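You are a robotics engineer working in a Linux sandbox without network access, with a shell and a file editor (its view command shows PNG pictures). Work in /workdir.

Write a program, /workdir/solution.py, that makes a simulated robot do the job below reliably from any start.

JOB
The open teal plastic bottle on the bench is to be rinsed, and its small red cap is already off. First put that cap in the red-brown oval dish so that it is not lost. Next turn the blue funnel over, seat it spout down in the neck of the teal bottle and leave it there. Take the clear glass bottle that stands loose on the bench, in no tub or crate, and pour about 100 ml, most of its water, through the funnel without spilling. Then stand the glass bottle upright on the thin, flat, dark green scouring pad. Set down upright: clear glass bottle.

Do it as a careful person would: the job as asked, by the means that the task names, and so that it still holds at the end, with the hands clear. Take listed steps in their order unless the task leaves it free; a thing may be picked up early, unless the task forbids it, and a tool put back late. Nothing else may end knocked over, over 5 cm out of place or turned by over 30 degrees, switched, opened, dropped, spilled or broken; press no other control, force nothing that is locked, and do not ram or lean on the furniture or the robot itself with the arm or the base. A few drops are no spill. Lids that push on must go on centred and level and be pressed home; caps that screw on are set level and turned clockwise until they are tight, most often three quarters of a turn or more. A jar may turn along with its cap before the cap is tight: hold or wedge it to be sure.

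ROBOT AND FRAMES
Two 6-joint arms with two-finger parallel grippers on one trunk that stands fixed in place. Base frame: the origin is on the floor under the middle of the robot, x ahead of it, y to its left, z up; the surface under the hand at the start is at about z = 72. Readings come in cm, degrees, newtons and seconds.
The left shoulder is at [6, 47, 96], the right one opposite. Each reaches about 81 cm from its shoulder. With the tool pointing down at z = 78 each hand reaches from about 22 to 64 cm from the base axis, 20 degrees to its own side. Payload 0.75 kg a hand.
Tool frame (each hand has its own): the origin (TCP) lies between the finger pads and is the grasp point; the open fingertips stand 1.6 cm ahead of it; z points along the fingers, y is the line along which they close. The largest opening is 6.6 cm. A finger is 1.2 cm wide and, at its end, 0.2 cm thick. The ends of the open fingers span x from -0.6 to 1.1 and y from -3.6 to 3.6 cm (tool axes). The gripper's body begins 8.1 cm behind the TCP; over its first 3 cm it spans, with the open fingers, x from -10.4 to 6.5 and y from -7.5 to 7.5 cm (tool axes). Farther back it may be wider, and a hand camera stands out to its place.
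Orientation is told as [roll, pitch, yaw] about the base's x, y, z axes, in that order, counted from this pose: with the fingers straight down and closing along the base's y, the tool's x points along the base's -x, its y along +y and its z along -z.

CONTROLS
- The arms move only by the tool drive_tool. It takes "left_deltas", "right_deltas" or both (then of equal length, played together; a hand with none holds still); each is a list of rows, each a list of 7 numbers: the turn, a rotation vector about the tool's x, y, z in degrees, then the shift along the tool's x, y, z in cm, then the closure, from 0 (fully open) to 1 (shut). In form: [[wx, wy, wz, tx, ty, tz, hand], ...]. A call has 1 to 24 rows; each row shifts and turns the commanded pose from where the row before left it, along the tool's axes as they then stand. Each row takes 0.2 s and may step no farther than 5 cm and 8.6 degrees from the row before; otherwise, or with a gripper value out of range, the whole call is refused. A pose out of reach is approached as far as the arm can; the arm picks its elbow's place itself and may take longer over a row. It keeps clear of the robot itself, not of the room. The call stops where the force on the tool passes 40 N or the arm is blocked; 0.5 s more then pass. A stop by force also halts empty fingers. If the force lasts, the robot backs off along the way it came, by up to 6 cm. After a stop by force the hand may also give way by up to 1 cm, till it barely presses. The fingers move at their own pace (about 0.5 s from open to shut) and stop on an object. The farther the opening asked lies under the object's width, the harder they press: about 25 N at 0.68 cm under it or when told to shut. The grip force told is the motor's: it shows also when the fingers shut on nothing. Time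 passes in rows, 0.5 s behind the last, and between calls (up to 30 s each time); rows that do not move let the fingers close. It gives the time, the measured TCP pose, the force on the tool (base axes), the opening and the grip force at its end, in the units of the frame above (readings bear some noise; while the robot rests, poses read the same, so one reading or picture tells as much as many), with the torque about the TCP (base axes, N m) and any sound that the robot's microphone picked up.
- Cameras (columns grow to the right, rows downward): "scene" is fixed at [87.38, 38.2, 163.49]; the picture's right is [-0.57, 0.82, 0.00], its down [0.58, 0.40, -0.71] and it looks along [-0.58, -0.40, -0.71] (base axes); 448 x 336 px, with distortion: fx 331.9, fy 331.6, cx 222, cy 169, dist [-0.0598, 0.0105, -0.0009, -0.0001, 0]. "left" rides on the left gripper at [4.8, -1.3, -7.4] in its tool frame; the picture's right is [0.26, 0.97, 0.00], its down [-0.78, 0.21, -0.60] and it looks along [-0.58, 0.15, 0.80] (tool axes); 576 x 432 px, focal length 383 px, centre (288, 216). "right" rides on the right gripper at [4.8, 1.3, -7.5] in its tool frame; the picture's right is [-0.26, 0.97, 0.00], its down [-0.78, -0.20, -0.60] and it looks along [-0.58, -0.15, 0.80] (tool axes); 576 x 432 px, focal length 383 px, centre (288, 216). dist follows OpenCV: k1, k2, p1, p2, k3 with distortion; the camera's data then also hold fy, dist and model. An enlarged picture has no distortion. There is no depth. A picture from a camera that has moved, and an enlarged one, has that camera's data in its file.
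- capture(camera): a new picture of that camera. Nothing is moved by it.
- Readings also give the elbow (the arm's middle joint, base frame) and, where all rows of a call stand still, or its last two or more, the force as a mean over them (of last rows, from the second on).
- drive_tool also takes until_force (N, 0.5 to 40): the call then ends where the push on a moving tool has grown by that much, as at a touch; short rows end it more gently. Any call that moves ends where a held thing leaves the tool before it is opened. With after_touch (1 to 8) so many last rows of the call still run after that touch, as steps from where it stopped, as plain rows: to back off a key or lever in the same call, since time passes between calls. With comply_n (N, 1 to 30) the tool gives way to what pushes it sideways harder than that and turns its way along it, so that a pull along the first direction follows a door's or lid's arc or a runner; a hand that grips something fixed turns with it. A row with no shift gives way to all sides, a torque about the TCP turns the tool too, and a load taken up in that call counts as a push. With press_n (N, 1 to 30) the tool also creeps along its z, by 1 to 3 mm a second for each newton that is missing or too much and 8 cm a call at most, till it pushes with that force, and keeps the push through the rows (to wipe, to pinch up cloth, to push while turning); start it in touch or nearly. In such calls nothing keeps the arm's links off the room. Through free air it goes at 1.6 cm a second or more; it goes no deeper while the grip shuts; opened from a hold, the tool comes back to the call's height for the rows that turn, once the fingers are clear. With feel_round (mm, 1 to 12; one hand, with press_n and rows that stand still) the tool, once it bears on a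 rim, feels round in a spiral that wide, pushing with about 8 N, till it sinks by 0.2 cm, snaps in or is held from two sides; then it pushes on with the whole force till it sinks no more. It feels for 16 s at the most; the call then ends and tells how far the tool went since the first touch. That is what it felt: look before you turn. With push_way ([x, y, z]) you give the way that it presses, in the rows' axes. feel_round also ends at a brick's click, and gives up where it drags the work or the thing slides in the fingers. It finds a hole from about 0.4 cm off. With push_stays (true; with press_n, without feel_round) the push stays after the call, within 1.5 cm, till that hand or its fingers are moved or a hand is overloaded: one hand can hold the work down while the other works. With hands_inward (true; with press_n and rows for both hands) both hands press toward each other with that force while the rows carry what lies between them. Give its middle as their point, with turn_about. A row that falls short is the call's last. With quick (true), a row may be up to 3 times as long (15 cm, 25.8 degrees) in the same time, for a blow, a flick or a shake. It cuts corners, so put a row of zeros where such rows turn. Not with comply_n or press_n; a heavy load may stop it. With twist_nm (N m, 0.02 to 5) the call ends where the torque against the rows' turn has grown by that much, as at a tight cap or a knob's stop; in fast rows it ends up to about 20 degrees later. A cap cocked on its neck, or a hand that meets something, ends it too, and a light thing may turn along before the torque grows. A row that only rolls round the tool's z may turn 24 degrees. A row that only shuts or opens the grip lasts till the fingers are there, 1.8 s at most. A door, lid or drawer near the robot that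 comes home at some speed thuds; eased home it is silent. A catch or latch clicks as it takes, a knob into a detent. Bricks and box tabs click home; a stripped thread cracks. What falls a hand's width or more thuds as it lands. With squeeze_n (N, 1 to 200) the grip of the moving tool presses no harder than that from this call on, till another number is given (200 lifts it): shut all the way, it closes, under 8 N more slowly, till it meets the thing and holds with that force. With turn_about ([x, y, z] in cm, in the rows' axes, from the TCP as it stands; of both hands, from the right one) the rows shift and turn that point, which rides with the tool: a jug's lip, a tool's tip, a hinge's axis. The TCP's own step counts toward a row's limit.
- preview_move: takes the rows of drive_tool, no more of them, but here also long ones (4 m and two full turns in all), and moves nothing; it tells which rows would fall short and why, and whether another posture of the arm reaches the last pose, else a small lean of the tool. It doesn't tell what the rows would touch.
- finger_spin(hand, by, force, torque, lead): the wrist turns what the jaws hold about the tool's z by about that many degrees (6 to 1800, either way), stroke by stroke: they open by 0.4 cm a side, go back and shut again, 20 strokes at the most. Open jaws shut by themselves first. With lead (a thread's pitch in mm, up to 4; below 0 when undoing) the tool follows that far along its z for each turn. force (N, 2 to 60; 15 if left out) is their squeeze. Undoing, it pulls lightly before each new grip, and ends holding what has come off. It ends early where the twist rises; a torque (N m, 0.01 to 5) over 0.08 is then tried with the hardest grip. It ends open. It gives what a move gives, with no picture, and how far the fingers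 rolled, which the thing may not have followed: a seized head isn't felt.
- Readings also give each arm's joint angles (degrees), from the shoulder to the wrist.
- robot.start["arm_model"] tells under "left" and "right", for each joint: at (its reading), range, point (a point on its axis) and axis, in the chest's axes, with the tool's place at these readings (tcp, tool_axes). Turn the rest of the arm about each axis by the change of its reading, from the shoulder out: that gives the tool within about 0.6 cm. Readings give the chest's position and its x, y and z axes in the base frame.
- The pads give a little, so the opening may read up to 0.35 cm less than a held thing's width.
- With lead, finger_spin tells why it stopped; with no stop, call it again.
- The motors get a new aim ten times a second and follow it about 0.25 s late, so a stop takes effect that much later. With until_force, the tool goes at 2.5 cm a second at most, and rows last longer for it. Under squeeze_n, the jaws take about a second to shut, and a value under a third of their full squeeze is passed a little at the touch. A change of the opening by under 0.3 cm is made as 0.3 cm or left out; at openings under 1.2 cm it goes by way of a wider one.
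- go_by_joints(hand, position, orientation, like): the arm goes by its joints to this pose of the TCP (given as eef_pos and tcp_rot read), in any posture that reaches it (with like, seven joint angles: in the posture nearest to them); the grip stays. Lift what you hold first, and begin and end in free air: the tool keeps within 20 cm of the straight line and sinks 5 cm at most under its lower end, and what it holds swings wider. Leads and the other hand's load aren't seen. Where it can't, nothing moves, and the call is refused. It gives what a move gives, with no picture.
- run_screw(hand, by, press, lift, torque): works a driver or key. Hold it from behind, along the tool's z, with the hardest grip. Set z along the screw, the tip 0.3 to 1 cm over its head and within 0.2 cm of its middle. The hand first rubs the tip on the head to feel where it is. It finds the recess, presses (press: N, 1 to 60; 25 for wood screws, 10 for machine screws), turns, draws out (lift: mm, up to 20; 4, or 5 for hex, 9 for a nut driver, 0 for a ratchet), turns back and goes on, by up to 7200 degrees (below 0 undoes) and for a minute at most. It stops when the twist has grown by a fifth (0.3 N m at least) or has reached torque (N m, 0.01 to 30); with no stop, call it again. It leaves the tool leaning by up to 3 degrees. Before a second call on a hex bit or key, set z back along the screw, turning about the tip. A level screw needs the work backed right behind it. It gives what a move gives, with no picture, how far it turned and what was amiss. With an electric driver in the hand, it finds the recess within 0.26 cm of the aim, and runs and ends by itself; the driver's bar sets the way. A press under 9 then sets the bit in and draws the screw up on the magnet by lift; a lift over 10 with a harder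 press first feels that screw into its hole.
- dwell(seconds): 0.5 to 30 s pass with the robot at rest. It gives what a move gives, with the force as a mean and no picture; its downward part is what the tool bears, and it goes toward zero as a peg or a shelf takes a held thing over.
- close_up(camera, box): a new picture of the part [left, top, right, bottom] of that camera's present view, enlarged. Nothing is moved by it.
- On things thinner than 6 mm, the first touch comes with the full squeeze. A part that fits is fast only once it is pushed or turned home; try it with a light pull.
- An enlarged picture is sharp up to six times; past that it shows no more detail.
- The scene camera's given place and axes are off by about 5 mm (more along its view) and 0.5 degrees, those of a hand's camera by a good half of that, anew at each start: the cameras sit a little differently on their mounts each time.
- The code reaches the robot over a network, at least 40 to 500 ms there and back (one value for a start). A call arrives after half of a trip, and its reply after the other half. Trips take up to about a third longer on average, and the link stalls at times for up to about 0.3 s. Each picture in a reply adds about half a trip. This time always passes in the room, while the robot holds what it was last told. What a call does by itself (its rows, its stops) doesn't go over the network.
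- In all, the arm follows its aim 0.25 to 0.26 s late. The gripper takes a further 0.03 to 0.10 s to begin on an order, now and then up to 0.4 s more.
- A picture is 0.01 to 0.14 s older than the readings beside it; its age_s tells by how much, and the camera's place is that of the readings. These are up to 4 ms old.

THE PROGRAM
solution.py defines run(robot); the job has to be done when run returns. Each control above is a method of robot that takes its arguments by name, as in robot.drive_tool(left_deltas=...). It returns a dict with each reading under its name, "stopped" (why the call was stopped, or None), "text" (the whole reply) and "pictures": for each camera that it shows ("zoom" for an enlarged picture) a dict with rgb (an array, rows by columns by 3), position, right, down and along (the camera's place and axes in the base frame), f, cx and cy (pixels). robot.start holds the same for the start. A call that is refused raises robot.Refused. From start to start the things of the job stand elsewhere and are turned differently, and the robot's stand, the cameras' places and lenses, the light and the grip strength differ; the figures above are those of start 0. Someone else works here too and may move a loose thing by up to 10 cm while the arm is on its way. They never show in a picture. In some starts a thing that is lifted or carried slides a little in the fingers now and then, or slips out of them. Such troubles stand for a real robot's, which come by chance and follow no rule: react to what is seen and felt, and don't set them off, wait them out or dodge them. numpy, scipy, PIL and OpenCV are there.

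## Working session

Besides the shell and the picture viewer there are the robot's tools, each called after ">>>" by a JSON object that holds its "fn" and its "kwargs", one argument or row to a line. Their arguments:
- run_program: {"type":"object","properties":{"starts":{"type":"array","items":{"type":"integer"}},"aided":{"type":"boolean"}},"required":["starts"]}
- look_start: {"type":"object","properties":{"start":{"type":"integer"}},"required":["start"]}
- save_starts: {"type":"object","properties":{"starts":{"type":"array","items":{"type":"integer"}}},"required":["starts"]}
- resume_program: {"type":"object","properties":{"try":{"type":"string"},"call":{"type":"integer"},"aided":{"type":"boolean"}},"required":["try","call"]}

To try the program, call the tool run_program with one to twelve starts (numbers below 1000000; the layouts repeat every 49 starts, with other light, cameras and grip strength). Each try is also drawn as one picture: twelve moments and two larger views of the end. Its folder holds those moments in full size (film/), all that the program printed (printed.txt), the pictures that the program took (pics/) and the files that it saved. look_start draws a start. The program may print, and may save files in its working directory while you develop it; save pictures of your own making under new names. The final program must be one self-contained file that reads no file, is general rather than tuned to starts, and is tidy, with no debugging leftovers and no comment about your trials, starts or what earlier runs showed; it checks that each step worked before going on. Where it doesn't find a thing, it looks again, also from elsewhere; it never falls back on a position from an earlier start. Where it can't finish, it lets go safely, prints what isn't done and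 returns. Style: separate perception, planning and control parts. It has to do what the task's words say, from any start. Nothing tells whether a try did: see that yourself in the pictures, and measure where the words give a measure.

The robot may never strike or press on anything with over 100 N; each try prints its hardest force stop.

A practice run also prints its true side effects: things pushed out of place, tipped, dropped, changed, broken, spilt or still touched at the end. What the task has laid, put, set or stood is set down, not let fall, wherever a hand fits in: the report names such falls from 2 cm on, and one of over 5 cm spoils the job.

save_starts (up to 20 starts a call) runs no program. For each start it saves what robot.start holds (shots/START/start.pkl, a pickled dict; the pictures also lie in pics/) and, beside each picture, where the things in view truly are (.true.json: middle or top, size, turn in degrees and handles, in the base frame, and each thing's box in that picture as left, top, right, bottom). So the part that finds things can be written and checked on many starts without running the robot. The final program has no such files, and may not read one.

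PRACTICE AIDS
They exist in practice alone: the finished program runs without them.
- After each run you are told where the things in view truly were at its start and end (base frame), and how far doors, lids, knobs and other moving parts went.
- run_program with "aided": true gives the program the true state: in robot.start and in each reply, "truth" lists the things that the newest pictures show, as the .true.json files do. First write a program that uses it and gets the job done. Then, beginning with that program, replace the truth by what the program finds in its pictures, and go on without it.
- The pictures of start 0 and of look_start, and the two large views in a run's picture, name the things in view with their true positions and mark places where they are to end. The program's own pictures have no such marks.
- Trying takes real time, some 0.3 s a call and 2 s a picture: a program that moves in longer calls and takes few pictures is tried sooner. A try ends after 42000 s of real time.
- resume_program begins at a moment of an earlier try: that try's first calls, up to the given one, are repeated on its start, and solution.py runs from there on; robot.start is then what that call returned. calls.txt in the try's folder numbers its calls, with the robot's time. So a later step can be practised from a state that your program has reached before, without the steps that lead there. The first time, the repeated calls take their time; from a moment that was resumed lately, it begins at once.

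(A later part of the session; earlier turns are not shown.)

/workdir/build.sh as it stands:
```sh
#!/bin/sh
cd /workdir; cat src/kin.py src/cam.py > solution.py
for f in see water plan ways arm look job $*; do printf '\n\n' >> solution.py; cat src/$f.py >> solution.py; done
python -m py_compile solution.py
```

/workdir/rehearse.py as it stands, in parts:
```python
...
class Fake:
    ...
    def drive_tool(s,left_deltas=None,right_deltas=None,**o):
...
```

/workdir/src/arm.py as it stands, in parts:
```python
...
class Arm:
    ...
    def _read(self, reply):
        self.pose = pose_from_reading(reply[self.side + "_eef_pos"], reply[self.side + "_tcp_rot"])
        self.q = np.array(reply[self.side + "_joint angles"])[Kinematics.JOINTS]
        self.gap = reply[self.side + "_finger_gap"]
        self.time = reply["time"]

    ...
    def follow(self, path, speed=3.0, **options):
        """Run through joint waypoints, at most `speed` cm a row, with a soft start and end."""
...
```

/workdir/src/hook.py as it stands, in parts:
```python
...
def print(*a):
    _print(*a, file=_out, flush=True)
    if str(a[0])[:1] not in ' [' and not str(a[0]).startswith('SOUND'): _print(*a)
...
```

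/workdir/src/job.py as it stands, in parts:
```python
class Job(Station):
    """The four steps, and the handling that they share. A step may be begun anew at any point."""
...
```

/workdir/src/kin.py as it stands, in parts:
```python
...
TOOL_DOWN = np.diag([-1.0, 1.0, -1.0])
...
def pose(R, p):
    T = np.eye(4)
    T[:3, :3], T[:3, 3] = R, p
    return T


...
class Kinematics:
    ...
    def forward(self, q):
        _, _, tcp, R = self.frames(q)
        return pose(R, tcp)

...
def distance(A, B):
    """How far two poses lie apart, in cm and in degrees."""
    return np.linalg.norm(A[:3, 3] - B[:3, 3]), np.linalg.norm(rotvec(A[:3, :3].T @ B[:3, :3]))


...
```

```bash
cd /workdir && cut -c1-420 runs/032_start116/trace.txt
```

```text
   byj [ 16. -25.  60. 108.  47.  90.] got [ 0.3  1.  -0.3 -0.5  0.3 -0. ] 2.9s time: 2.9|left_eef_pos: [16.58, 29.4, 163.76]|left_tcp_rot: [-144.7, 33.7, -37.0]|left_ft_force: [7.5, -3.4, 17.4]|left_ft_torque: [0.31, -0.24, -0.09
 rows [ 16. -25.  60. 108.  47.  90.] [  6. -15.  70. -21. -81. -25.]
   got [ 0.1 -0.5  0.3  0.3  0.3 -0.1] [0.4 0.3]
   byj [  6. -15.  70.  81. -55. -13.] got [ 0.   0.   0.3  0.2 -0.4 -0.3] 2.9s time: 15.7|left_eef_pos: [38.11, 59.75, 152.14]|left_tcp_rot: [-115.9, 11.6, 142.4]|left_ft_force: [-6.7, 0.6, -8.7]|left_ft_torque: [-0.09, -0.01, 0.
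 rows [  6. -15.  70.  81. -55. -13.] [  17.  -25.   60. -113.   78.    8.]
   got [-1.1  0.5  0.5  1.3 -0.5  0.6] [1.1 0.9]
   byj [ -3. -25.  60. -23.  50. -48.] got [ 0.2  0.4  0.5 -0.3  0.4  0.2] 2.6s time: 26.5|left_eef_pos: [35.07, 54.77, 152.01]|left_tcp_rot: [96.5, -28.9, -72.0]|left_ft_force: [-0.8, -3.4, -5.0]|left_ft_torque: [-0.1, 0.32, 0.15
 rows [ -3. -25.  60. -23.  50. -48.] [ 28. -15.  70. -61. -64. 135.]
   got [-0.2 -0.2  0.   0.1 -0.  -0.3] [0.2 0.5]
   byj [  -2.  -15.   70.  132.  -66. -108.] got [ 0.2  0.   0.3 -0.1 -0.1  0.4] 4.6s time: 39.3|left_eef_pos: [41.79, 61.81, 138.29]|left_tcp_rot: [-63.3, -53.8, 114.9]|left_ft_force: [-4.1, -0.6, -4.7]|left_ft_torque: [0.2, -0.23, -0.
 rows [  -2.  -15.   70.  132.  -66. -108.] [ 38. -25.  60.  54.  67. -45.]
   got [-0.7  0.6  1.2  0.7  0.  -0.7] [1.3 1.3]
   byj [ 21. -25.  60.  66.  71.  83.] got [ 0.2  0.5  0.6 -0.1  0.  -0.4] 2.5s time: 48.5|left_eef_pos: [18.9, 23.39, 150.9]|left_tcp_rot: [-92.8, 25.8, 7.5]|left_ft_force: [-3.3, -2.2, -14.5]|left_ft_torque: [-0.27, -0.09, 0.26]
 rows [ 21. -25.  60.  66.  71.  83.] [  -8.  -15.   70.    8.  -63. -123.]
   got [ 0.4 -0.3  0.2  0.3 -0.1 -0.1] [0.2 0.6]
   byj [ 32. -15.  70.   3. -66.  71.] got [-0.2  0.   0.2  0.   0.2 -0.4] 3.2s time: 62.6|left_eef_pos: [22.74, 37.65, 163.28]|left_tcp_rot: [171.2, 5.5, 76.0]|left_ft_force: [0.9, 0.8, 2.6]|left_ft_torque: [-0.08, 0.02, 0.0]|lef
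 rows [ 32. -15.  70.   3. -66.  71.] [ 22. -25.  60.  85.  70. -48.]
   got [-0.2  0.7  1.1 -0.   0.2  0.1] [1.5 2. ]
   byj [ -3. -25.  60.  77.  74.  57.] got [ 0.1  0.6  0.4  0.3  0.  -0.6] 2.2s time: 70.3|left_eef_pos: [24.13, 29.03, 151.96]|left_tcp_rot: [-95.4, 1.9, 22.0]|left_ft_force: [5.5, -2.5, 8.9]|left_ft_torque: [-0.21, -0.07, 0.05]|
 rows [ -3. -25.  60.  77.  74.  57.] [  -0.  -15.   70.   85.  -50. -117.]
   got [-0.1  0.  -0.4  0.4  0.3  0.1] [0.2 0.7]
   byj [   4.  -15.   70. -138.  -72.   62.] got [-0.   1.6 -0.1  0.1 -0.2 -0.3] 5.2s time: 83.5|left_eef_pos: [41.79, 31.87, 134.61]|left_tcp_rot: [64.6, -8.6, -134.7]|left_ft_force: [12.0, -1.9, 11.4]|left_ft_torque: [-0.23, -0.28, 0.
 rows [   4.  -15.   70. -138.  -72.   62.] [ 33. -25.  60.  87.  84.  -6.]
   got [-1.   0.8  0.9  0.3  0.7 -0.2] [1.5 1.7]
   refused it found no way there; nothing moved
 rows [ 32. -25.  60. -52.  51.  28.] [ 30. -15.  70. 130. -48.  -5.]
   got [-0.2 -0.5  0.7  0.2  0.4  0.1] [0.2 0.1]
   byj [ 24. -15.  70. 117. -81. 108.] got [ 0.2  0.   0.6  0.3 -0.1 -0.4] 2.3s time: 101.7|left_eef_pos: [40.91, 50.68, 137.58]|left_tcp_rot: [69.9, 30.7, -58.1]|left_ft_force: [-9.5, 4.0, -16.9]|left_ft_torque: [0.0, -0.15, -0.2
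 rows [ 24. -15.  70. 117. -81. 108.] [ 35. -25.  60. -19.  69. -95.]
   got [ 0.1  1.1  1.   0.2 -0.3  0.2] [1.7 1.7]
   byj [ 23. -25.  60. -61.  78. -58.] got [-0.   0.9  0.6  1.  -0.  -0.6] 1.6s time: 116.0|left_eef_pos: [32.16, 54.29, 147.35]|left_tcp_rot: [82.6, -0.5, -54.1]|left_ft_force: [1.0, -0.8, -10.1]|left_ft_torque: [0.06, -0.14, -0.
 rows [ 23. -25.  60. -61.  78. -58.] [  32.  -15.   70. -122.  -81.  -94.]
  OFFPATH left [ 23. -24.  61. -60.  78. -58.] -> [[32.0, -15.0, 70.0, -122.0, -81.0, -94.0]] got [  30.  -16.   63. -100.  -35.  -79.] off [20.7 57.7] time: 122.1 | left_eef_pos: [28.7, 20.78, 156.4] | left_tcp_rot: [-143.7, 53.8, -28.0] | left_ft_force: [-8.0, 5.5, -13.6] | left_ft_torque: [-0.26, 0.04, 0.22] | left_finger_gap: 6.59 | left_gripper_force: 0.2 | left_joint angles: [30.0, -16.1, 0.0, 63.3, -100.5, -35
   got [-1.6 -1.1 -6.7 21.9 45.9 15.3] [20.7 57.7]
   byj [  10.  -15.   70. -138.  -53.  -22.] got [ 0.3 -0.2  0.1  0.1  0.3 -0.3] 1.6s time: 123.7|left_eef_pos: [42.68, 29.68, 140.98]|left_tcp_rot: [53.6, 76.4, -168.1]|left_ft_force: [0.5, -1.3, 6.8]|left_ft_torque: [-0.23, -0.21, 0.0
 rows [  10.  -15.   70. -138.  -53.  -22.] [  9. -25.  60. -44.  75. -64.]
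   got [ 0.   1.   0.5 -0.1  0.   0.1] [1.3 1.5]
   byj [ -5. -25.  60.  32.  59.  45.] got [-0.2  0.8  0.4  0.2  0.5 -0.7] 2.3s time: 131.7|left_eef_pos: [35.26, 40.27, 149.58]|left_tcp_rot: [-88.7, -27.1, 66.9]|left_ft_force: [3.0, -0.5, 4.4]|left_ft_torque: [0.22, 0.32, -0.04
 rows [ -5. -25.  60.  32.  59.  45.] [ 23. -15.  70. -19. -83.  37.]
   got [-0.3 -0.3  0.1  0.1  0.3  0.3] [0.3 0.1]
   byj [  40.  -15.   70.  -72.  -53. -120.] got [-0.1  0.   0.2 -0.  -0.4 -0.1] 2.8s time: 139.5|left_eef_pos: [19.09, 16.38, 154.56]|left_tcp_rot: [-130.1, 31.9, -38.9]|left_ft_force: [1.4, 3.4, 2.6]|left_ft_torque: [0.0, -0.1, -0.37]
 rows [  40.  -15.   70.  -72.  -53. -120.] [ 31. -25.  60. -38.  67. -61.]
   got [ 0.6  0.8  1.1 -0.5 -0.1 -0.2] [1.5 2. ]
```

```bash
cd /workdir && cat > src/x1.py <<'E'
def _run(robot):
    job = Job(robot); arm = job.left
    def like(q): return [float(a) for a in np.insert(q, 2, 0.0)]
    def reading(T): return [float(a) for a in T[:3, 3]], [float(a) for a in Rotation.from_matrix(T[:3, :3] @ TOOL_DOWN.T).as_euler('xyz', degrees=True)]
    def extra(rep): return [l for l in rep['text'].split('\n') if not l.startswith(('left_', 'right_', 'chest'))], [k for k in rep if not k.startswith(('left_', 'right_', 'chest'))]
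    def byj(q):
        p, o = reading(arm.kin.forward(q)); t = arm.time
        try: rep = robot.go_by_joints(hand='left', position=p, orientation=o, like=like(q))
        except robot.Refused as e: print('   refused', e); return
        arm._read(rep); arm.command = arm.kin.forward(q)
        print('   byj', np.round(q), 'got', np.round(arm.q - q, 1), f'{arm.time - t:.1f}s', extra(rep)[0])
    rd = arm._read
    def read(rep): rd(rep); print('     q', arm.q, extra(rep)[0])
    arm._read = read
    rng = np.random.default_rng(1)
    for k in range(14):
        a = np.array([23, -25, 60, -61, 78, -58.]) + rng.normal(size=6) * (k > 0)
        b = np.array([32, -15, 70, -122, -81, -94.]) + rng.normal(size=6) * (k > 0)
        byj(a)
        try: arm.follow([b], 3.0)
        except Exception as e: print('   exc', e)
        print('   got', np.round(arm.q - b, 1), np.round(distance(arm.pose, arm.command), 1))
E
./build.sh hook x1
```

```text
(no output)
```

>>> {"fn": "run_program", "kwargs": {
  "starts": [116]
}}

```text
start 116: the program ran to its end; ended at 149 s after 41 calls; force stops 0; side effects: none; picture: runs/033_start116/film.png
truly, at the start (base frame, cm): lid middle [27.0, 10.0, 73.4], turned -90.0 degrees; soap dish middle [28.3, 23.6, 73.5], turned 76.0 degrees; funnel middle [46.9, 21.4, 78.2], turned 112.0 degrees; thick bleach bottle middle [41.5, -8.7, 85.1], turned -96.0 degrees; dirty bottle middle [34.4, -30.6, 83.4], turned -93.0 degrees; scouring pad middle [56.1, -8.6, 72.3], its own corners [[52.5, -1.5, 72.3], [50.7, -13.8, 72.3], [59.4, -15.7, 72.5], [61.1, -3.3, 72.3]], 100% lying open; clean bottle middle [52.5, -56.6, 84.2], turned 9.0 degrees; clean bottle middle [54.6, -49.7, 84.2], turned 128.0 degrees
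truly, at the end (base frame, cm): lid middle [27.0, 10.0, 73.4], turned -90.0 degrees; soap dish middle [28.3, 23.6, 73.5], turned 76.0 degrees; funnel middle [46.9, 21.4, 78.2], turned 112.0 degrees; thick bleach bottle middle [41.5, -8.7, 85.1], turned -96.0 degrees; dirty bottle middle [34.4, -30.6, 83.4], turned -93.0 degrees; scouring pad middle [56.1, -8.6, 72.3], its own corners [[52.5, -1.5, 72.3], [50.7, -13.8, 72.3], [59.4, -15.7, 72.5], [61.1, -3.3, 72.3]], 100% lying open; clean bottle middle [52.5, -56.6, 84.2], turned 9.0 degrees; clean bottle middle [54.6, -49.7, 84.2], turned 128.0 degrees
```

```bash
cd /workdir && grep -v OFFPATH runs/033_start116/trace.txt | cut -c1-420 | head -70
```

```text
     q [ 23.2 -24.1  60.  -60.8  78.3 -57.6] ['time: 2.3']
   byj [ 23. -25.  60. -61.  78. -58.] got [0.2 0.9 0.  0.2 0.3 0.4] 2.3s ['time: 2.3']
     q [  30.3  -17.4   68.4 -109.8  -47.8  -86.4] ['time: 7.8', "left joints allow a turn about the tool's z of: [80.0, -260.0]"]
     q [  31.8  -15.3   70.1 -122.2  -80.8  -94. ] ['time: 9.8', "left joints allow a turn about the tool's z of: [80.0, -270.0]"]
   got [-0.2 -0.3  0.1 -0.2  0.2  0. ] [0.2 0.6]
     q [ 22.5 -24.3  60.  -60.7  78.2 -58.5] ['time: 13.8']
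   byj [ 22. -25.  60. -60.  78. -58.] got [ 0.2  0.9  0.5 -0.3  0.2 -0.2] 4.0s ['time: 13.8']
     q [  29.   -17.7   68.2 -109.4  -47.5  -85.9] ['time: 19.2', "left joints allow a turn about the tool's z of: [90.0, -260.0]"]
     q [  30.8  -15.1   69.4 -122.1  -79.8  -92.9] ['time: 21.2', "left joints allow a turn about the tool's z of: [80.0, -260.0]"]
   got [-0.4  0.2 -0.6  0.2 -0.1  0.1] [0.3 0.4]
     q [ 20.5 -26.1  60.5 -61.6  78.2 -58. ] ['time: 25.2']
   byj [ 20. -27.  60. -61.  78. -58.] got [ 0.2  0.8  0.7 -0.2 -0.  -0.2] 4.0s ['time: 25.2']
     q [  30.7  -18.7   68.  -107.5  -48.   -86.2] ['time: 30.6', "left joints allow a turn about the tool's z of: [90.0, -260.0]"]
     q [  34.1  -16.3   69.6 -120.1  -80.1  -92.9] ['time: 32.7', "left joints allow a turn about the tool's z of: [80.0, -260.0]"]
   got [-0.  -0.2 -0.  -0.1  0.3  0.4] [0.1 0.5]
     q [ 22.6 -25.7  60.8 -60.9  76.7 -59.2] ['time: 36.6']
   byj [ 22. -27.  60. -61.  77. -59.] got [ 0.1  0.9  0.6 -0.  -0.1 -0.5] 3.9s ['time: 36.6']
     q [  29.9  -17.9   67.5 -109.3  -48.3  -87.2] ['time: 42.0', "left joints allow a turn about the tool's z of: [80.0, -260.0]"]
     q [  31.8  -16.3   70.3 -122.2  -80.5  -94.4] ['time: 44.1', "left joints allow a turn about the tool's z of: [80.0, -270.0]"]
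   got [-0.1 -0.4  0.4 -0.3  0.5  0.1] [0.1 0.7]
     q [ 23.7 -23.2  61.3 -61.9  78.4 -58.7] ['time: 48.0']
   byj [ 24. -24.  60. -62.  79. -59.] got [ 0.1  0.9  1.  -0.1 -0.3 -0.2] 3.9s ['time: 48.0']
     q [  30.4  -17.7   69.1 -108.8  -49.3  -87.6] ['time: 53.5', "left joints allow a turn about the tool's z of: [80.0, -260.0]"]
     q [  32.7  -16.1   71.1 -122.   -81.8  -94.4] ['time: 55.6', "left joints allow a turn about the tool's z of: [80.0, -270.0]"]
   got [-0.2 -0.   0.2  0.   0.4 -0.1] [0.2 0.6]
   refused it found no way there; nothing moved
     q [  32.2  -14.    68.7 -121.9  -80.3  -94.4] ['time: 56.8', "left joints allow a turn about the tool's z of: [80.0, -270.0]"]
   got [-0.   0.2  0.3 -0.2 -0.5 -0.1] [0.6 1. ]
     q [ 22.3 -23.3  61.  -60.1  77.5 -59.7] ['time: 60.7']
   byj [ 22. -24.  60. -60.  78. -59.] got [ 0.1  0.9  0.7  0.  -0.2 -0.2] 3.9s ['time: 60.7']
     q [  29.3  -17.8   68.9 -108.6  -49.8  -87.9] ['time: 66.1', "left joints allow a turn about the tool's z of: [80.0, -260.0]"]
     q [  31.8  -15.6   71.1 -121.8  -82.2  -95.2] ['time: 68.2', "left joints allow a turn about the tool's z of: [80.0, -270.0]"]
   got [-0.1 -0.2  0.3  0.   0.4 -0. ] [0.1 0.4]
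     q [ 24.  -23.5  59.9 -61.   78.1 -57.9] ['time: 72.2']
   byj [ 24. -24.  59. -61.  78. -58.] got [ 0.1  0.8  0.5  0.  -0.3 -0.4] 4.0s ['time: 72.2']
     q [  31.2  -16.6   66.9 -110.1  -47.3  -87.1] ['time: 77.6', "left joints allow a turn about the tool's z of: [80.0, -260.0]"]
     q [  32.5  -14.9   70.3 -122.   -79.9  -96.2] ['time: 79.8', "left joints allow a turn about the tool's z of: [70.0, -270.0]"]
   got [-0.4 -0.2  0.4  0.3  0.   0.1] [0.2 0.5]
     q [ 22.8 -24.1  59.3 -60.3  77.2 -57.8] ['time: 83.7']
   byj [ 23. -25.  59. -61.  77. -57.] got [-0.1  0.9  0.7  0.4 -0.1 -0.7] 3.9s ['time: 83.7']
     q [  29.7  -17.3   69.5 -108.8  -48.9  -88.1] ['time: 89.2', "left joints allow a turn about the tool's z of: [80.0, -260.0]"]
     q [  31.8  -14.3   71.3 -121.7  -81.6  -95.1] ['time: 91.2', "left joints allow a turn about the tool's z of: [80.0, -270.0]"]
   got [-0.1  0.   0.1 -0.1  0.3  0.4] [0.2 0.6]
     q [ 24.8 -24.3  60.2 -60.6  77.5 -57.6] ['time: 95.2']
   byj [ 25. -25.  59. -61.  78. -57.] got [ 0.   0.8  0.9  0.3 -0.3 -0.5] 4.0s ['time: 95.2']
     q [  30.7  -17.5   67.6 -108.9  -48.6  -86.2] ['time: 100.7', "left joints allow a turn about the tool's z of: [90.0, -260.0]"]
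     q [  32.1  -15.2   69.7 -121.7  -81.5  -93. ] ['time: 102.7', "left joints allow a turn about the tool's z of: [80.0, -260.0]"]
   got [ 0.1 -0.2  0.4 -0.2  0.5  0.3] [0.  0.5]
     q [ 24.4 -25.7  58.1 -59.9  80.3 -59.2] ['time: 106.7']
   byj [ 25. -27.  58. -60.  81. -59.] got [-0.1  0.8  0.6  0.5 -0.2 -0.2] 4.0s ['time: 106.7']
     q [  28.9  -17.3   67.4 -109.1  -48.1  -86.9] ['time: 112.1', "left joints allow a turn about the tool's z of: [80.0, -260.0]"]
     q [  30.8  -14.7   69.3 -122.6  -80.9  -93.2] ['time: 114.2', "left joints allow a turn about the tool's z of: [80.0, -260.0]"]
   got [ 0.1 -0.3  0.1 -0.1  0.4  0.3] [0.2 0.6]
     q [ 22.5 -23.6  60.2 -61.5  77.6 -59.5] ['time: 118.1']
   byj [ 23. -25.  60. -62.  78. -59.] got [-0.1  1.1  0.4  0.3 -0.1 -0.5] 3.9s ['time: 118.1']
     q [  30.   -18.3   67.3 -108.4  -48.2  -86.7] ['time: 123.6', "left joints allow a turn about the tool's z of: [80.0, -260.0]"]
     q [  32.   -15.8   68.6 -120.6  -80.8  -93.7] ['time: 125.6', "left joints allow a turn about the tool's z of: [80.0, -270.0]"]
   got [-0.   0.3 -0.3 -0.1  0.3  0.4] [0.3 0.4]
     q [ 23.8 -24.5  60.4 -61.   78.2 -59.1] ['time: 129.6']
   byj [ 24. -25.  60. -61.  78. -59.] got [ 0.3  0.9  0.6 -0.4 -0.1  0.1] 4.0s ['time: 129.6']
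     q [  30.9  -17.6   67.  -110.1  -48.4  -85.6] ['time: 135.2', "left joints allow a turn about the tool's z of: [90.0, -260.0]"]
     q [  32.9  -15.8   69.2 -123.2  -81.   -92.2] ['time: 137.3', "left joints allow a turn about the tool's z of: [80.0, -260.0]"]
   got [ 0.1 -0.2  0.3 -0.3  0.4  0.2] [0.1 0.6]
     q [ 21.8 -24.   58.5 -60.8  78.6 -58.5] ['time: 141.3']
   byj [ 22. -25.  58. -61.  79. -58.] got [-0.   0.8  0.6  0.2 -0.3 -0.3] 4.0s ['time: 141.3']
     q [  29.4  -17.    68.3 -108.8  -46.3  -86.5] ['time: 146.7', "left joints allow a turn about the tool's z of: [80.0, -260.0]"]
     q [  31.6  -14.8   70.8 -121.3  -78.5  -93.9] ['time: 148.8', "left joints allow a turn about the tool's z of: [80.0, -260.0]"]
   got [ 0.2 -0.   0.1  0.   0.5 -0.1] [0.2 0.4]
```

```bash
cd /workdir && cat > src/x1.py <<'E'
def _run(robot):
    job = Job(robot); arm = job.left
    rng = np.random.default_rng(1)
    def like(q): return [float(a) for a in np.insert(q, 2, 0.0)]
    def reading(T): return [float(a) for a in T[:3, 3]], [float(a) for a in Rotation.from_matrix(T[:3, :3] @ TOOL_DOWN.T).as_euler('xyz', degrees=True)]
    def extra(rep): return [l for l in rep['text'].split('\n') if not l.startswith(('left_', 'right_', 'chest', 'left joints allow'))], rep['stopped']
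    def byj(q):
        p, o = reading(arm.kin.forward(q)); t = arm.time
        try: rep = robot.go_by_joints(hand='left', position=p, orientation=o, like=like(q))
        except robot.Refused as e: print('   refused', e); return
        arm._read(rep); arm.command = arm.kin.forward(q)
    rd = arm._read; log = []
    def read(rep): rd(rep); log.append((np.round(arm.q), extra(rep)))
    arm._read = read
    for k in range(70):
        a = np.array([rng.uniform(-10, 40), -25, 60, rng.uniform(-120, 120), rng.uniform(40, 90), rng.uniform(-100, 100)])
        b = np.array([rng.uniform(-10, 40), -15, 70, rng.uniform(-140, 140), -rng.uniform(40, 90), rng.uniform(-140, 140)])
        if k % 2: a, b = b, a
        byj(a); log.clear()
        try: arm.follow([b], 3.0)
        except Exception as e: print('   exc', e)
        if np.abs(arm.q - b).max() > 4 or any(len(l[1][0]) > 1 for l in log):
            print('   ', k, np.round(a), np.round(b), 'got', np.round(arm.q - b, 1), np.round(distance(arm.pose, arm.command), 1))
            for l in log: print('        ', l)
E
./build.sh hook x1
```

```text
(no output)
```

>>> {"fn": "run_program", "kwargs": {
  "starts": [116]
}}

```text
start 116: the program ran to its end; ended at 699 s after 191 calls; force stops 0; side effects: none; picture: runs/034_start116/film.png
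truly, at the start (base frame, cm): lid middle [27.0, 10.0, 73.4], turned -90.0 degrees; soap dish middle [28.3, 23.6, 73.5], turned 76.0 degrees; funnel middle [46.9, 21.4, 78.2], turned 112.0 degrees; thick bleach bottle middle [41.5, -8.7, 85.1], turned -96.0 degrees; dirty bottle middle [34.4, -30.6, 83.4], turned -93.0 degrees; scouring pad middle [56.1, -8.6, 72.3], its own corners [[52.5, -1.5, 72.3], [50.7, -13.8, 72.3], [59.4, -15.7, 72.5], [61.1, -3.3, 72.3]], 100% lying open; clean bottle middle [52.5, -56.6, 84.2], turned 9.0 degrees; clean bottle middle [54.6, -49.7, 84.2], turned 128.0 degrees
truly, at the end (base frame, cm): lid middle [27.0, 10.0, 73.4], turned -90.0 degrees; soap dish middle [28.3, 23.6, 73.5], turned 76.0 degrees; funnel middle [46.9, 21.4, 78.2], turned 112.0 degrees; thick bleach bottle middle [41.5, -8.7, 85.1], turned -96.0 degrees; dirty bottle middle [34.4, -30.6, 83.4], turned -93.0 degrees; scouring pad middle [56.1, -8.6, 72.3], its own corners [[52.5, -1.5, 72.3], [50.7, -13.8, 72.3], [59.4, -15.7, 72.5], [61.1, -3.3, 72.3]], 100% lying open; clean bottle middle [52.5, -56.6, 84.2], turned 9.0 degrees; clean bottle middle [54.6, -49.7, 84.2], turned 128.0 degrees
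```

```bash
cd /workdir && grep -v OFFPATH runs/034_start116/trace.txt | cut -c1-520 | head -50
```

```text
   refused it found no way there; nothing moved
    10 [ 23. -25.  60. -61.  78. -58.] [  32.  -15.   70. -122.  -81.  -94.] got [-1.7 -1.  -6.8 21.6 45.8 15.5] [20.6 57.5]
         (array([  28.,  -20.,   65., -100.,    0.,  -67.]), (['time: 120.0', "left hand out of reach, approached as far as the arm can: row 16 (row 16: the arm can't take that pose from this posture; short by 1.9 cm and 6.0 degrees)"], None))
         (array([  30.,  -16.,   63., -101.,  -36.,  -78.]), (['time: 122.1'], None))
```

```bash
cd /workdir && cat > src/x1.py <<'E'
def _run(robot):
    job = Job(robot); arm = job.left
    def extra(rep): return [l for l in rep['text'].split('\n') if not l.startswith(('left_', 'right_', 'chest', 'left joints allow'))], rep['stopped'], [k for k in rep if not k.startswith(('left_', 'right_'))]
    rd = arm._read
    def read(rep): rd(rep); print('   ', arm.q, arm.pose[:3, 3], extra(rep))
    arm._read = read
    arm.follow([np.array([0, -10, 50, 0, 50, 0.])])
    for rows in ([[0, 0, 0, 0, 0, 4.9, 0]] * 12, [[0] * 7] * 2, [[0, 0, 0, 0, 0, -3, 0]], [[0, 0, 0, 0, 0, -3, 0]], [[0, 0, 0, 0, 0, -3, 0]], [[0, 0, 0, 0, 0, -3, 0]]):
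        read(robot.drive_tool(left_deltas=rows))
    for rows in ([[0, 0, 8, 0, 0, 0, 0]] * 24, [[0] * 7] * 2, [[0, 0, -5, 0, 0, 0, 0]], [[0, 0, -5, 0, 0, 0, 0]], [[0, 0, -5, 0, 0, 0, 0]]):
        read(robot.drive_tool(left_deltas=rows))
E
./build.sh hook x1
```

```text
(no output)
```

>>> {"fn": "run_program", "kwargs": {
  "starts": [116]
}}

```text
start 116: the program ran to its end; ended at 20 s after 12 calls; force stops 0; side effects: none; picture: runs/035_start116/film.png
truly, at the start (base frame, cm): lid middle [27.0, 10.0, 73.4], turned -90.0 degrees; soap dish middle [28.3, 23.6, 73.5], turned 76.0 degrees; funnel middle [46.9, 21.4, 78.2], turned 112.0 degrees; thick bleach bottle middle [41.5, -8.7, 85.1], turned -96.0 degrees; dirty bottle middle [34.4, -30.6, 83.4], turned -93.0 degrees; scouring pad middle [56.1, -8.6, 72.3], its own corners [[52.5, -1.5, 72.3], [50.7, -13.8, 72.3], [59.4, -15.7, 72.5], [61.1, -3.3, 72.3]], 100% lying open; clean bottle middle [52.5, -56.6, 84.2], turned 9.0 degrees; clean bottle middle [54.6, -49.7, 84.2], turned 128.0 degrees
truly, at the end (base frame, cm): lid middle [27.0, 10.0, 73.4], turned -90.0 degrees; soap dish middle [28.3, 23.6, 73.5], turned 76.0 degrees; funnel middle [46.9, 21.4, 78.2], turned 112.0 degrees; thick bleach bottle middle [41.5, -8.7, 85.1], turned -96.0 degrees; dirty bottle middle [34.4, -30.6, 83.4], turned -93.0 degrees; scouring pad middle [56.1, -8.6, 72.3], its own corners [[52.5, -1.5, 72.3], [50.7, -13.8, 72.3], [59.4, -15.7, 72.5], [61.1, -3.3, 72.3]], 100% lying open; clean bottle middle [52.5, -56.6, 84.2], turned 9.0 degrees; clean bottle middle [54.6, -49.7, 84.2], turned 128.0 degrees
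```

```bash
cd /workdir && grep -v OFFPATH runs/035_start116/trace.txt | cut -c1-420 | head -50
```

```text
    [-2.5 -9.5 51.3  3.6 49.6 -1.4] [ 46.87  47.81 148.51] (['time: 5.0'], None, ['stopped', 'text', 'time', "left joints allow a turn about the tool's z of", 'chest position', 'chest axes', 'pictures'])
    [-1.4 14.4 17.1  1.4 58.8 -0.1] [ 54.88  47.75 149.06] (['time: 6.1', 'left hand out of reach, approached as far as the arm can: row 2 (row 2: the arm is stretched; short by 0.7 cm and 0.0 degrees)'], None, ['stopped', 'text', 'time', 'left hand out of reach, approached as far as the arm can', "left joints allow a turn about the tool's z of", 'chest position', 'chest axes', 'pictures'])
    [-1.4 14.6 16.5  1.4 59.  -0.1] [ 54.82  47.75 149.16] (['time: 7.1'], None, ['stopped', 'text', 'time', "left joints allow a turn about the tool's z of", 'chest position', 'chest axes', 'pictures'])
    [-1.6  4.1 35.7  2.  51.8 -0.3] [ 53.2   47.74 148.04] (['time: 8.3'], None, ['stopped', 'text', 'time', "left joints allow a turn about the tool's z of", 'chest position', 'chest axes', 'pictures'])
    [-2.2 -3.6 45.5  2.8 49.4 -0.9] [ 50.    47.93 148.25] (['time: 9.1'], None, ['stopped', 'text', 'time', "left joints allow a turn about the tool's z of", 'chest position', 'chest axes', 'pictures'])
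    [ -2.8 -10.1  52.5   3.8  48.8  -1.6] [ 46.75  48.05 148.41] (['time: 10.0'], None, ['stopped', 'text', 'time', "left joints allow a turn about the tool's z of", 'chest position', 'chest axes', 'pictures'])
    [ -2.9 -15.9  58.2   3.9  48.7  -1.7] [ 43.62  47.9  148.39] (['time: 10.8'], None, ['stopped', 'text', 'time', "left joints allow a turn about the tool's z of", 'chest position', 'chest axes', 'pictures'])
    [  -1.7  -16.    56.4    1.3   49.9 -175.2] [ 42.84  47.75 149.22] (['time: 16.2', 'left hand out of reach, approached as far as the arm can: row 23 (row 23: joint 6 at its end (1 is at the shoulder); short by 0.1 cm and 7.0 degrees)'], None, ['stopped', 'text', 'time', 'left hand out of reach, approached as far as the arm can', "left joints allow a turn about the tool's z of", 'chest position', 'chest axes', 'pi
    [  -1.5  -16.    56.4    1.1   49.9 -175.2] [ 42.84  47.7  149.23] (['time: 17.2'], None, ['stopped', 'text', 'time', "left joints allow a turn about the tool's z of", 'chest position', 'chest axes', 'pictures'])
    [  -1.4  -16.    56.4    0.7   49.6 -170.5] [ 42.86  47.73 149.34] (['time: 18.1'], None, ['stopped', 'text', 'time', "left joints allow a turn about the tool's z of", 'chest position', 'chest axes', 'pictures'])
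    [  -1.5  -16.    56.4    1.3   49.6 -165.9] [ 42.86  47.6  149.32] (['time: 18.9'], None, ['stopped', 'text', 'time', "left joints allow a turn about the tool's z of", 'chest position', 'chest axes', 'pictures'])
    [  -1.5  -16.    56.4    1.5   49.7 -161. ] [ 42.86  47.57 149.32] (['time: 19.8'], None, ['stopped', 'text', 'time', "left joints allow a turn about the tool's z of", 'chest position', 'chest axes', 'pictures'])
```

```bash
cd /workdir && head -40 runs/031_start111/trace.txt | cut -c1-200; cat rehearse.py; cat reh.sh
```

```text
[0s c0] survey
  plan left 2.0 [ 44.  -5.  82.  -0. 108.  -1.] [46.  26.  39.7 30.   3.7] 0.0s
  plan right 1.9 [ 49.  14.  58.   4. 112.  50.] [46.  25.2 39.7 32.   3.7] 0.0s
  plan left 1.9 [ 12. -11.  88.  -0. 107.  -3.] [46.  42.5 39.7 32.2  3.7] 0.0s
  plan right 2.0 [ 23.   1.  75.   4. 107.  54.] [46.  46.  39.7 33.9  3.7] 0.0s
  v3 c2 left spot funnel: [53.97 11.13 71.67] ax [0.02 0.03 1.  ] sup 0.94 vis 1.00 err [-1.11 -3.66]
  v3 c2 left spot oval dish: [34.54  9.78 72.53] ax [-0.03 -0.06  1.  ] sup 0.67 vis 0.66 err [-1.76 -2.02]
  v3 c2 left spot scouring pad: [ 62.73 -23.72  72.67] ax [-0.02  0.09  1.  ] sup 0.99 vis 1.00 err [-3.37 -5.12]
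  v4 c4 right spot teal bottle: [35.71 -7.39 73.16] ax [-0.02  0.06  1.  ] sup 0.74 vis 0.58 err [1.01 2.51]
  v4 c4 right spot glass bottle: [ 57.17 -23.49  72.97] ax [-0.08 -0.01  1.  ] sup 0.79 vis 1.00 err [0.77 4.01]
  v4 c4 right spot red cap: [36.6   4.24 71.92] ax [ 0.01 -0.01  1.  ] sup 0.80 vis 0.57 err [-0.4   4.24]
  v4 c4 right spot scouring pad: [ 65.5 -13.9  74. ] ax [-0.01  0.05  1.  ] sup 0.98 vis 1.00 err [-0.6  4.7]
  v7 c9 scene spot teal bottle: [34.44 -8.41 71.79] ax [0.01 0.   1.  ] sup 0.77 vis 1.00 err [-0.26  1.49]
  v7 c9 scene spot glass bottle: [ 56.04 -26.03  71.96] ax [-0.  0.  1.] sup 0.65 vis 1.00 err [-0.36  1.47]
  v7 c9 scene spot oval dish: [36.24 13.01 71.88] ax [-0. -0.  1.] sup 0.80 vis 1.00 err [-0.06  1.21]
  v7 c9 scene spot red cap: [36.92  1.44 71.96] ax [ 0. -0.  1.] sup 0.96 vis 0.66 err [-0.08  1.44]
  v7 c9 scene spot scouring pad: [ 65.67 -16.9   72.05] ax [-0.01 -0.    1.  ] sup 1.00 vis 1.00 err [-0.43  1.7 ]
[13s c9] cap_into_dish
[13s c9] inspect left oval dish
  plan right 0.5 [  0. -11.  78.   0. 112.   0.] [34.4 46.  44.5 37.3 27.7] 0.0s
  plan left 1.0 [ 26.   9. 107.  17.  63. -86.] [17.1 46.  19.1 19.3  6.6] 0.2s
  v8 c13 left spot teal bottle: [ 33.71 -10.41  73.41] ax [-0.04  0.03  1.  ] sup 0.74 vis 0.74 err [-0.99 -0.51]
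  v8 c13 left spot glass bottle: [ 54.51 -30.48  74.04] ax [ 0.01 -0.02  1.  ] sup 0.88 vis 1.00 err [-1.89 -2.98]
  v8 c13 left spot oval dish: [36.04 11.5  72.9 ] ax [0.02 0.04 1.  ] sup 0.80 vis 1.00 err [-0.26 -0.3 ]
  v8 c13 left spot red cap: [36.03 -2.45 71.84] ax [-0.  0.  1.] sup 0.87 vis 0.64 err [-0.97 -2.45]
  plan left 1.2 [  0. -11.  78.   0. 112.   0.] [46.  46.  44.5 37.3 10.5] 0.0s
  plan left None 0.2s
  plan right None 0.1s
[31s c14] hand_over red cap  
  plan left None 0.1s
  plan right None 0.1s
  plan left None 0.1s
  plan right None 0.1s
  plan left None 0.1s
  plan right None 0.1s
  plan left None 0.1s
  plan right None 0.1s
  plan left None 0.1s
  plan right None 0.1s
  plan left None 0.1s
# offline kinematic rehearsal: rehearse.py LAYOUTS|all [v] [seed=N] [move] [err]
import pickle,sys,time,builtins
for _f in ('kin','cam','see','water','plan','ways','arm','look','job'): exec(compile(open(f'/workdir/src/{_f}.py').read(),_f,'exec'))
np.set_printoptions(precision=1,suppress=True,linewidth=170)
def PROBE(*a): pass
LAY=pickle.load(open('tmp/lay2.pkl','rb'))
for s,n,p in ((21,'oval dish',(33,20)),(22,'scouring pad',(66,-13.6)),(27,'glass bottle',(30,-35)),(30,'glass bottle',(33,-30)),(41,'scouring pad',(56,-8.6)),(44,'funnel',(55,12)),(44,'glass bottle',(35,-35))): LAY[s].setdefault(n,pose(about_z(90.),[*p,72]))
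START=pickle.load(open('shots/0/start.pkl','rb'))
BLACK=np.zeros((432,576,3),np.uint8)
class Refused(Exception): pass
GRIPS={CAP:(2.3,3.5),FUNNEL:(8.7,1.5),GLASS:(7.8,5.3)}
class Fake:
    Refused=Refused
    def __init__(s,lay,rng,move):
        s.start=START; s.rng=rng; s.t=0; s.n=0
        s.world={t:lay[t.name].copy() for t in THINGS}
        class D: start=START
        s.arms={k:Arm(D,k) for k in ('left','right')}
        for a in s.arms.values(): a.command=a.pose.copy()
        pad=s.world[PAD][:2,3]
        taken=np.zeros(Room.CELLS.shape[:2],np.uint8); s.low=taken.copy()
        for poly,m in (([(6.5,91.9),(-17.2,100),(-27.4,66.6),(-3.7,58.5)],taken),([(-5,-35.5),(-14,-75),(20,-80),(25,-41)],taken),([(12,-26),(12,28),(50,28),(50,-26)],s.low)):
            P=(np.array(poly)+pad-Room.CELLS[0,0,:2])/2; cv2.fillPoly(m,[np.round(P[:,::-1]).astype(np.int32)],1)
        s.taken=taken|s.low; s.room=Room(); s.room.set_clutter(taken); s.room.poses=s.world
        s.worst=np.full(5,99.); s.where=['']*5; s.short=0; s.seated=False; s.water=132.; s.skip=(); s.move=move; s.log=[]
    def reply(s):
        r={'time':s.t,'stopped':None}
        for k,a in s.arms.items():
            r[k+'_eef_pos']=a.pose[:3,3]; r[k+'_tcp_rot']=Rotation.from_matrix(a.pose[:3,:3]@TOOL_DOWN).as_euler('xyz',degrees=True)
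            q=np.zeros(7); q[Kinematics.JOINTS]=a.q; r[k+'_joint angles']=q; r[k+'_finger_gap']=a.gap
        return r
    def drive_tool(s,left_deltas=None,right_deltas=None,**o):
        k='left' if left_deltas else 'right'; a=s.arms[k]; b=s.arms['right' if left_deltas else 'left']; s.n+=1; qs=[]; stop=None
        for row in left_deltas or right_deltas:
            if np.linalg.norm(row[:3])>8.6 or np.linalg.norm(row[3:6])>5: raise Refused('row too long')
            a.command=a.command@pose(from_rotvec(row[:3]),row[3:6]); s.t+=0.2
            q=a.kin.nearest(a.command,a.q,margin=-1.0)
            if q is None: s.short+=1
            else: a.q=np.clip(a.q,q-Arm.PLAY,q+Arm.PLAY); a.pose=a.kin.forward(a.q)
            want=6.6*(1-row[6])
            if a.load is None and row[6]==1.0:
                for t,(h,w) in GRIPS.items():
                    if np.linalg.norm(apply(s.world[t],h*UP)-a.pose[:3,3])<1.6: a.load,a.hold,a.width=t,inverse(a.pose)@s.world[t],w
            if a.load:
                s.world[a.load]=a.pose@a.hold
                if a.load is GLASS and lean(s.world[GLASS])>85:
                    up=s.world[GLASS][2,:3]; s.water=min(s.water,max(water_volume(up,up@OUTFLOW)+5,s.water-4))
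                if want>a.width+0.2:
                    T=s.world[a.load]
                    if a.load is FUNNEL and T[2,2]<0: s.seated=True; s.world[FUNNEL]=s.world[BOTTLE]@SEAT
                    else: s.world[a.load]=pose(np.eye(3),[*T[:2,3],72.4])
                    s.log.append((k,a.load.name)); a.load=None
            a.gap=a.width if a.load else want; qs.append(a.q)
            if o.get('until_force') and a.load and s.world[a.load][2,3]<72.2: stop='force'; a.command=a.pose.copy(); break
        tcp=a.pose[:3,3]
        skip=[t for t,(h,w) in GRIPS.items() if min(np.linalg.norm(apply(s.world[t],h*UP)-a.kin.forward(q)[:3,3]) for q in qs)<8]
        if a.load is CAP or CAP in skip and distance(s.world[CAP],s.world[DISH])[0]<4: skip.append(DISH)
        if (a.load is FUNNEL or FUNNEL in skip) and s.world[FUNNEL][2,2]<-0.9: skip.append(BOTTLE)
        g=Planner(a,b,s.room).gaps(np.array(qs),skip+[PAD])
        for i in range(5):
            if g[i]<s.worst[i]: s.worst[i]=g[i]; s.where[i]=f'{k[0]}:{STEP[0]}'
        s.t+=0.5
        if s.move and s.n>=s.move[1] and all(x.load is not s.move[0] for x in s.arms.values()) and not (s.seated and s.move[0] is FUNNEL):
            t=s.move[0]; s.move=None
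            for _ in range(200):
                d=about_z(s.rng.uniform(0,360))[:,0]*s.rng.uniform(4,10); T=shifted(s.world[t],d); B=moved_balls(T,t.balls); O=s.room.balls([t]+([FUNNEL] if t is BOTTLE and s.seated else []))
                A=[arm_balls(x,x.q[None]) for x in s.arms.values()]; O=np.vstack([O]+[np.c_[c[0],r] for c,r in A])
                if (cdist(B[:,:3],O[:,:3])-O[:,3]-B[:,3:]).min()>2 and T[0,3]>23 and T[0,3]<s.world[PAD][0,3]+2 and s.room.clutter_gap(T[None,:3,3]).min()>12:
                    s.world[t]=T
                    if t is BOTTLE and s.seated: s.world[FUNNEL]=T@SEAT
                    if t is DISH and distance(s.world[CAP],shifted(T,-d))[0]<4: s.world[CAP]=shifted(s.world[CAP],d)
                    s.log.append(('moved',t.name,s.n,d[:2].round(1).tolist())); break
        r=s.reply(); r['stopped']=stop; return r
    def capture(s,camera):
        if camera=='scene': return {'pictures':{'scene':START['pictures']['scene']}}
        a=s.arms[camera]; F=a.pose@a.mount
        return {'pictures':{camera:dict(rgb=BLACK,position=F[:3,3],right=F[:3,0],down=F[:3,1],along=F[:3,2],f=383,cx=288,cy=216)}}
    def close_up(s,camera,box): return {'pictures':{'zoom':START['pictures']['scene']}}
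    def sight(s,view,thing):
        T=s.world[thing]; P=thing.patches[0].outline(T,view.eye,40)[0]
        balls=s.room.balls([thing,PAD]+([DISH] if thing is CAP else []))
        for a in s.arms.values():
            if view.hand is None or a.side!=view.hand.side: c,r=arm_balls(a,a.q[None],False); balls=np.vstack([balls,np.c_[c[0],r*0.8]])
        ways=P-view.eye; al=np.clip((balls[:,:3]-view.eye)@ways.T/np.sum(ways**2,1),0,0.97)
        hid=np.any(np.linalg.norm(view.eye+al[...,None]*ways-balls[:,None,:3],axis=-1)<balls[:,3:]*0.9,0); sh=view.shows(P)
        return Sighting(shifted(T,s.rng.normal(0,0.05,3)),view,0.95*np.sum(sh&~hid)/max(sh.sum(),1),sh.mean())
R=[None]; STEP=['']
def spot(view,thing,places):
    a=R[0].sight(view,thing)
    return a if a.support>0.65 and a.in_view>0.55 and a.T[2,3]<74 and np.linalg.norm(places-a.T[:3,3],axis=1).min()<2 and (view.hand or R[0].rng.random()<0.7) else None
def track(view,thing,T,spread,turns=None,tilt=4.0):
    a=R[0].sight(view,thing)
    return a if a.support>0.5 and a.in_view>0.12 and distance(a.T,T)[0]<1.5*spread and (view.hand or R[0].rng.random()<0.5) else None
def slid_glass(view,T): return T
def cap_in_dish(view,dish):
    a=R[0].sight(view,CAP); return a if a.in_view>0.8 and distance(a.T,dish)[0]<4 else None
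def find_clutter(*a): return R[0].taken
Gauge.calibrate=lambda s,*a: 132.
Gauge.read=lambda s,*a: R[0].water
VERB='v' in sys.argv
def _trace(cls,name):
    f=getattr(cls,name)
    def g(self,*a,**k):
        old=STEP[0]; STEP[0]=name+''.join('/'+getattr(x,'thing',x).name.split()[0] for x in a if isinstance(x,(Thing,Errand)))
        if VERB: builtins.print(f'[{R[0].t:.0f}s c{R[0].n}]',name,*[getattr(x,'side',getattr(x,'name','')) for x in a])
        try: return f(self,*a,**k)
        finally: STEP[0]=old
    setattr(cls,name,g)
for _n in ('survey','hunt','inspect','pick','close_in','cap_into_dish','seat_funnel','pour','stand_glass','line_up','recover','set_down','hand_over','rest','back_away','tip'):
    if _n!='tip' or not VERB: _trace(Job,_n)
_choose=Planner.choose; DEPTH=[0]
def _ch(self,options,skip=(),*a,**k):
    DEPTH[0]+=1; p=_choose(self,options,skip,*a,**k); DEPTH[0]-=1
    if VERB and (not DEPTH[0] or 'vv' in sys.argv): builtins.print('  '*DEPTH[0],' plan',self.arm.side,*(p and (round(float(p.cost),1),np.round(p.path[-1]),np.round(self.gaps(p.path[-1],skip),1)) or [None]))
    return p
Planner.choose=_ch
COSTS=[]
def _log(name):
    f=getattr(Planner,name)
    def g(self,e):
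        p=f(self,e)
        if not DEPTH[0]: COSTS.append((name[5]+self.arm.side[0]+e.target.name[:2],p.cost if p else 99))
        return p
    setattr(Planner,name,g)
_log('plan_pick'); _log('plan_carry')
MSG=[]
def print(*a):
    MSG.append(' '.join(map(str,a)))
    if VERB: builtins.print(*a)
if __name__=='__main__':
  seed=next((int(a[5:]) for a in sys.argv if a.startswith('seed=')),0); bad=0
  for s in (range(49) if sys.argv[1]=='all' else range(*map(int,sys.argv[1].split(':'))) if ':' in sys.argv[1] else map(int,sys.argv[1].split(','))):
    rng=np.random.default_rng(s+1000*seed); MSG.clear(); COSTS.clear(); t0=time.time()
    mv=None
    if 'move' in sys.argv:
        th=[CAP,DISH,FUNNEL,BOTTLE,GLASS,PAD][rng.integers(6)]; mv=(th,int(rng.uniform(*{CAP:(3,12),DISH:(3,25),FUNNEL:(3,45),BOTTLE:(3,62),GLASS:(3,100),PAD:(3,170)}[th])))
    r=R[0]=Fake(LAY[s],rng,mv); run(r)
    ok=MSG[-1]=='The job is done.'; bad+=not ok
    notes=[m for m in MSG[:-1] if not m.startswith('About')]
    tight=[f'{n} {g:.1f} {w}' for n,g,w,lim in zip(('things','arm','bench','stand','clutter'),r.worst,r.where,(1.0,2,-1,0.5,2)) if g<lim and (w!='r:tip' or g<0)]
    if 'costs' in sys.argv: builtins.print(s,*[f'{k} {v:.0f}' for k,v in dict(COSTS).items()])
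    if not ok or notes or tight or r.short or 'q' not in sys.argv:
        builtins.print(f"{s:2d} {'ok ' if ok else 'BAD'} {r.t:.0f}s {''.join(l[0][0] for l in r.log)} {'short %d'%r.short if r.short else ''}",'; '.join(tight),*notes[:3],*[l for l in r.log if l[0]=='moved'],f'({time.time()-t0:.0f})',flush=True)
  builtins.print('bad',bad)
#!/bin/sh
cd /workdir; export OMP_NUM_THREADS=1
python rehearse.py 0:25 $* > tmp/r0.txt 2>&1 & python rehearse.py 25:49 $* > tmp/r1.txt 2>&1; wait; cat tmp/r0.txt tmp/r1.txt | cut -c1-260
```

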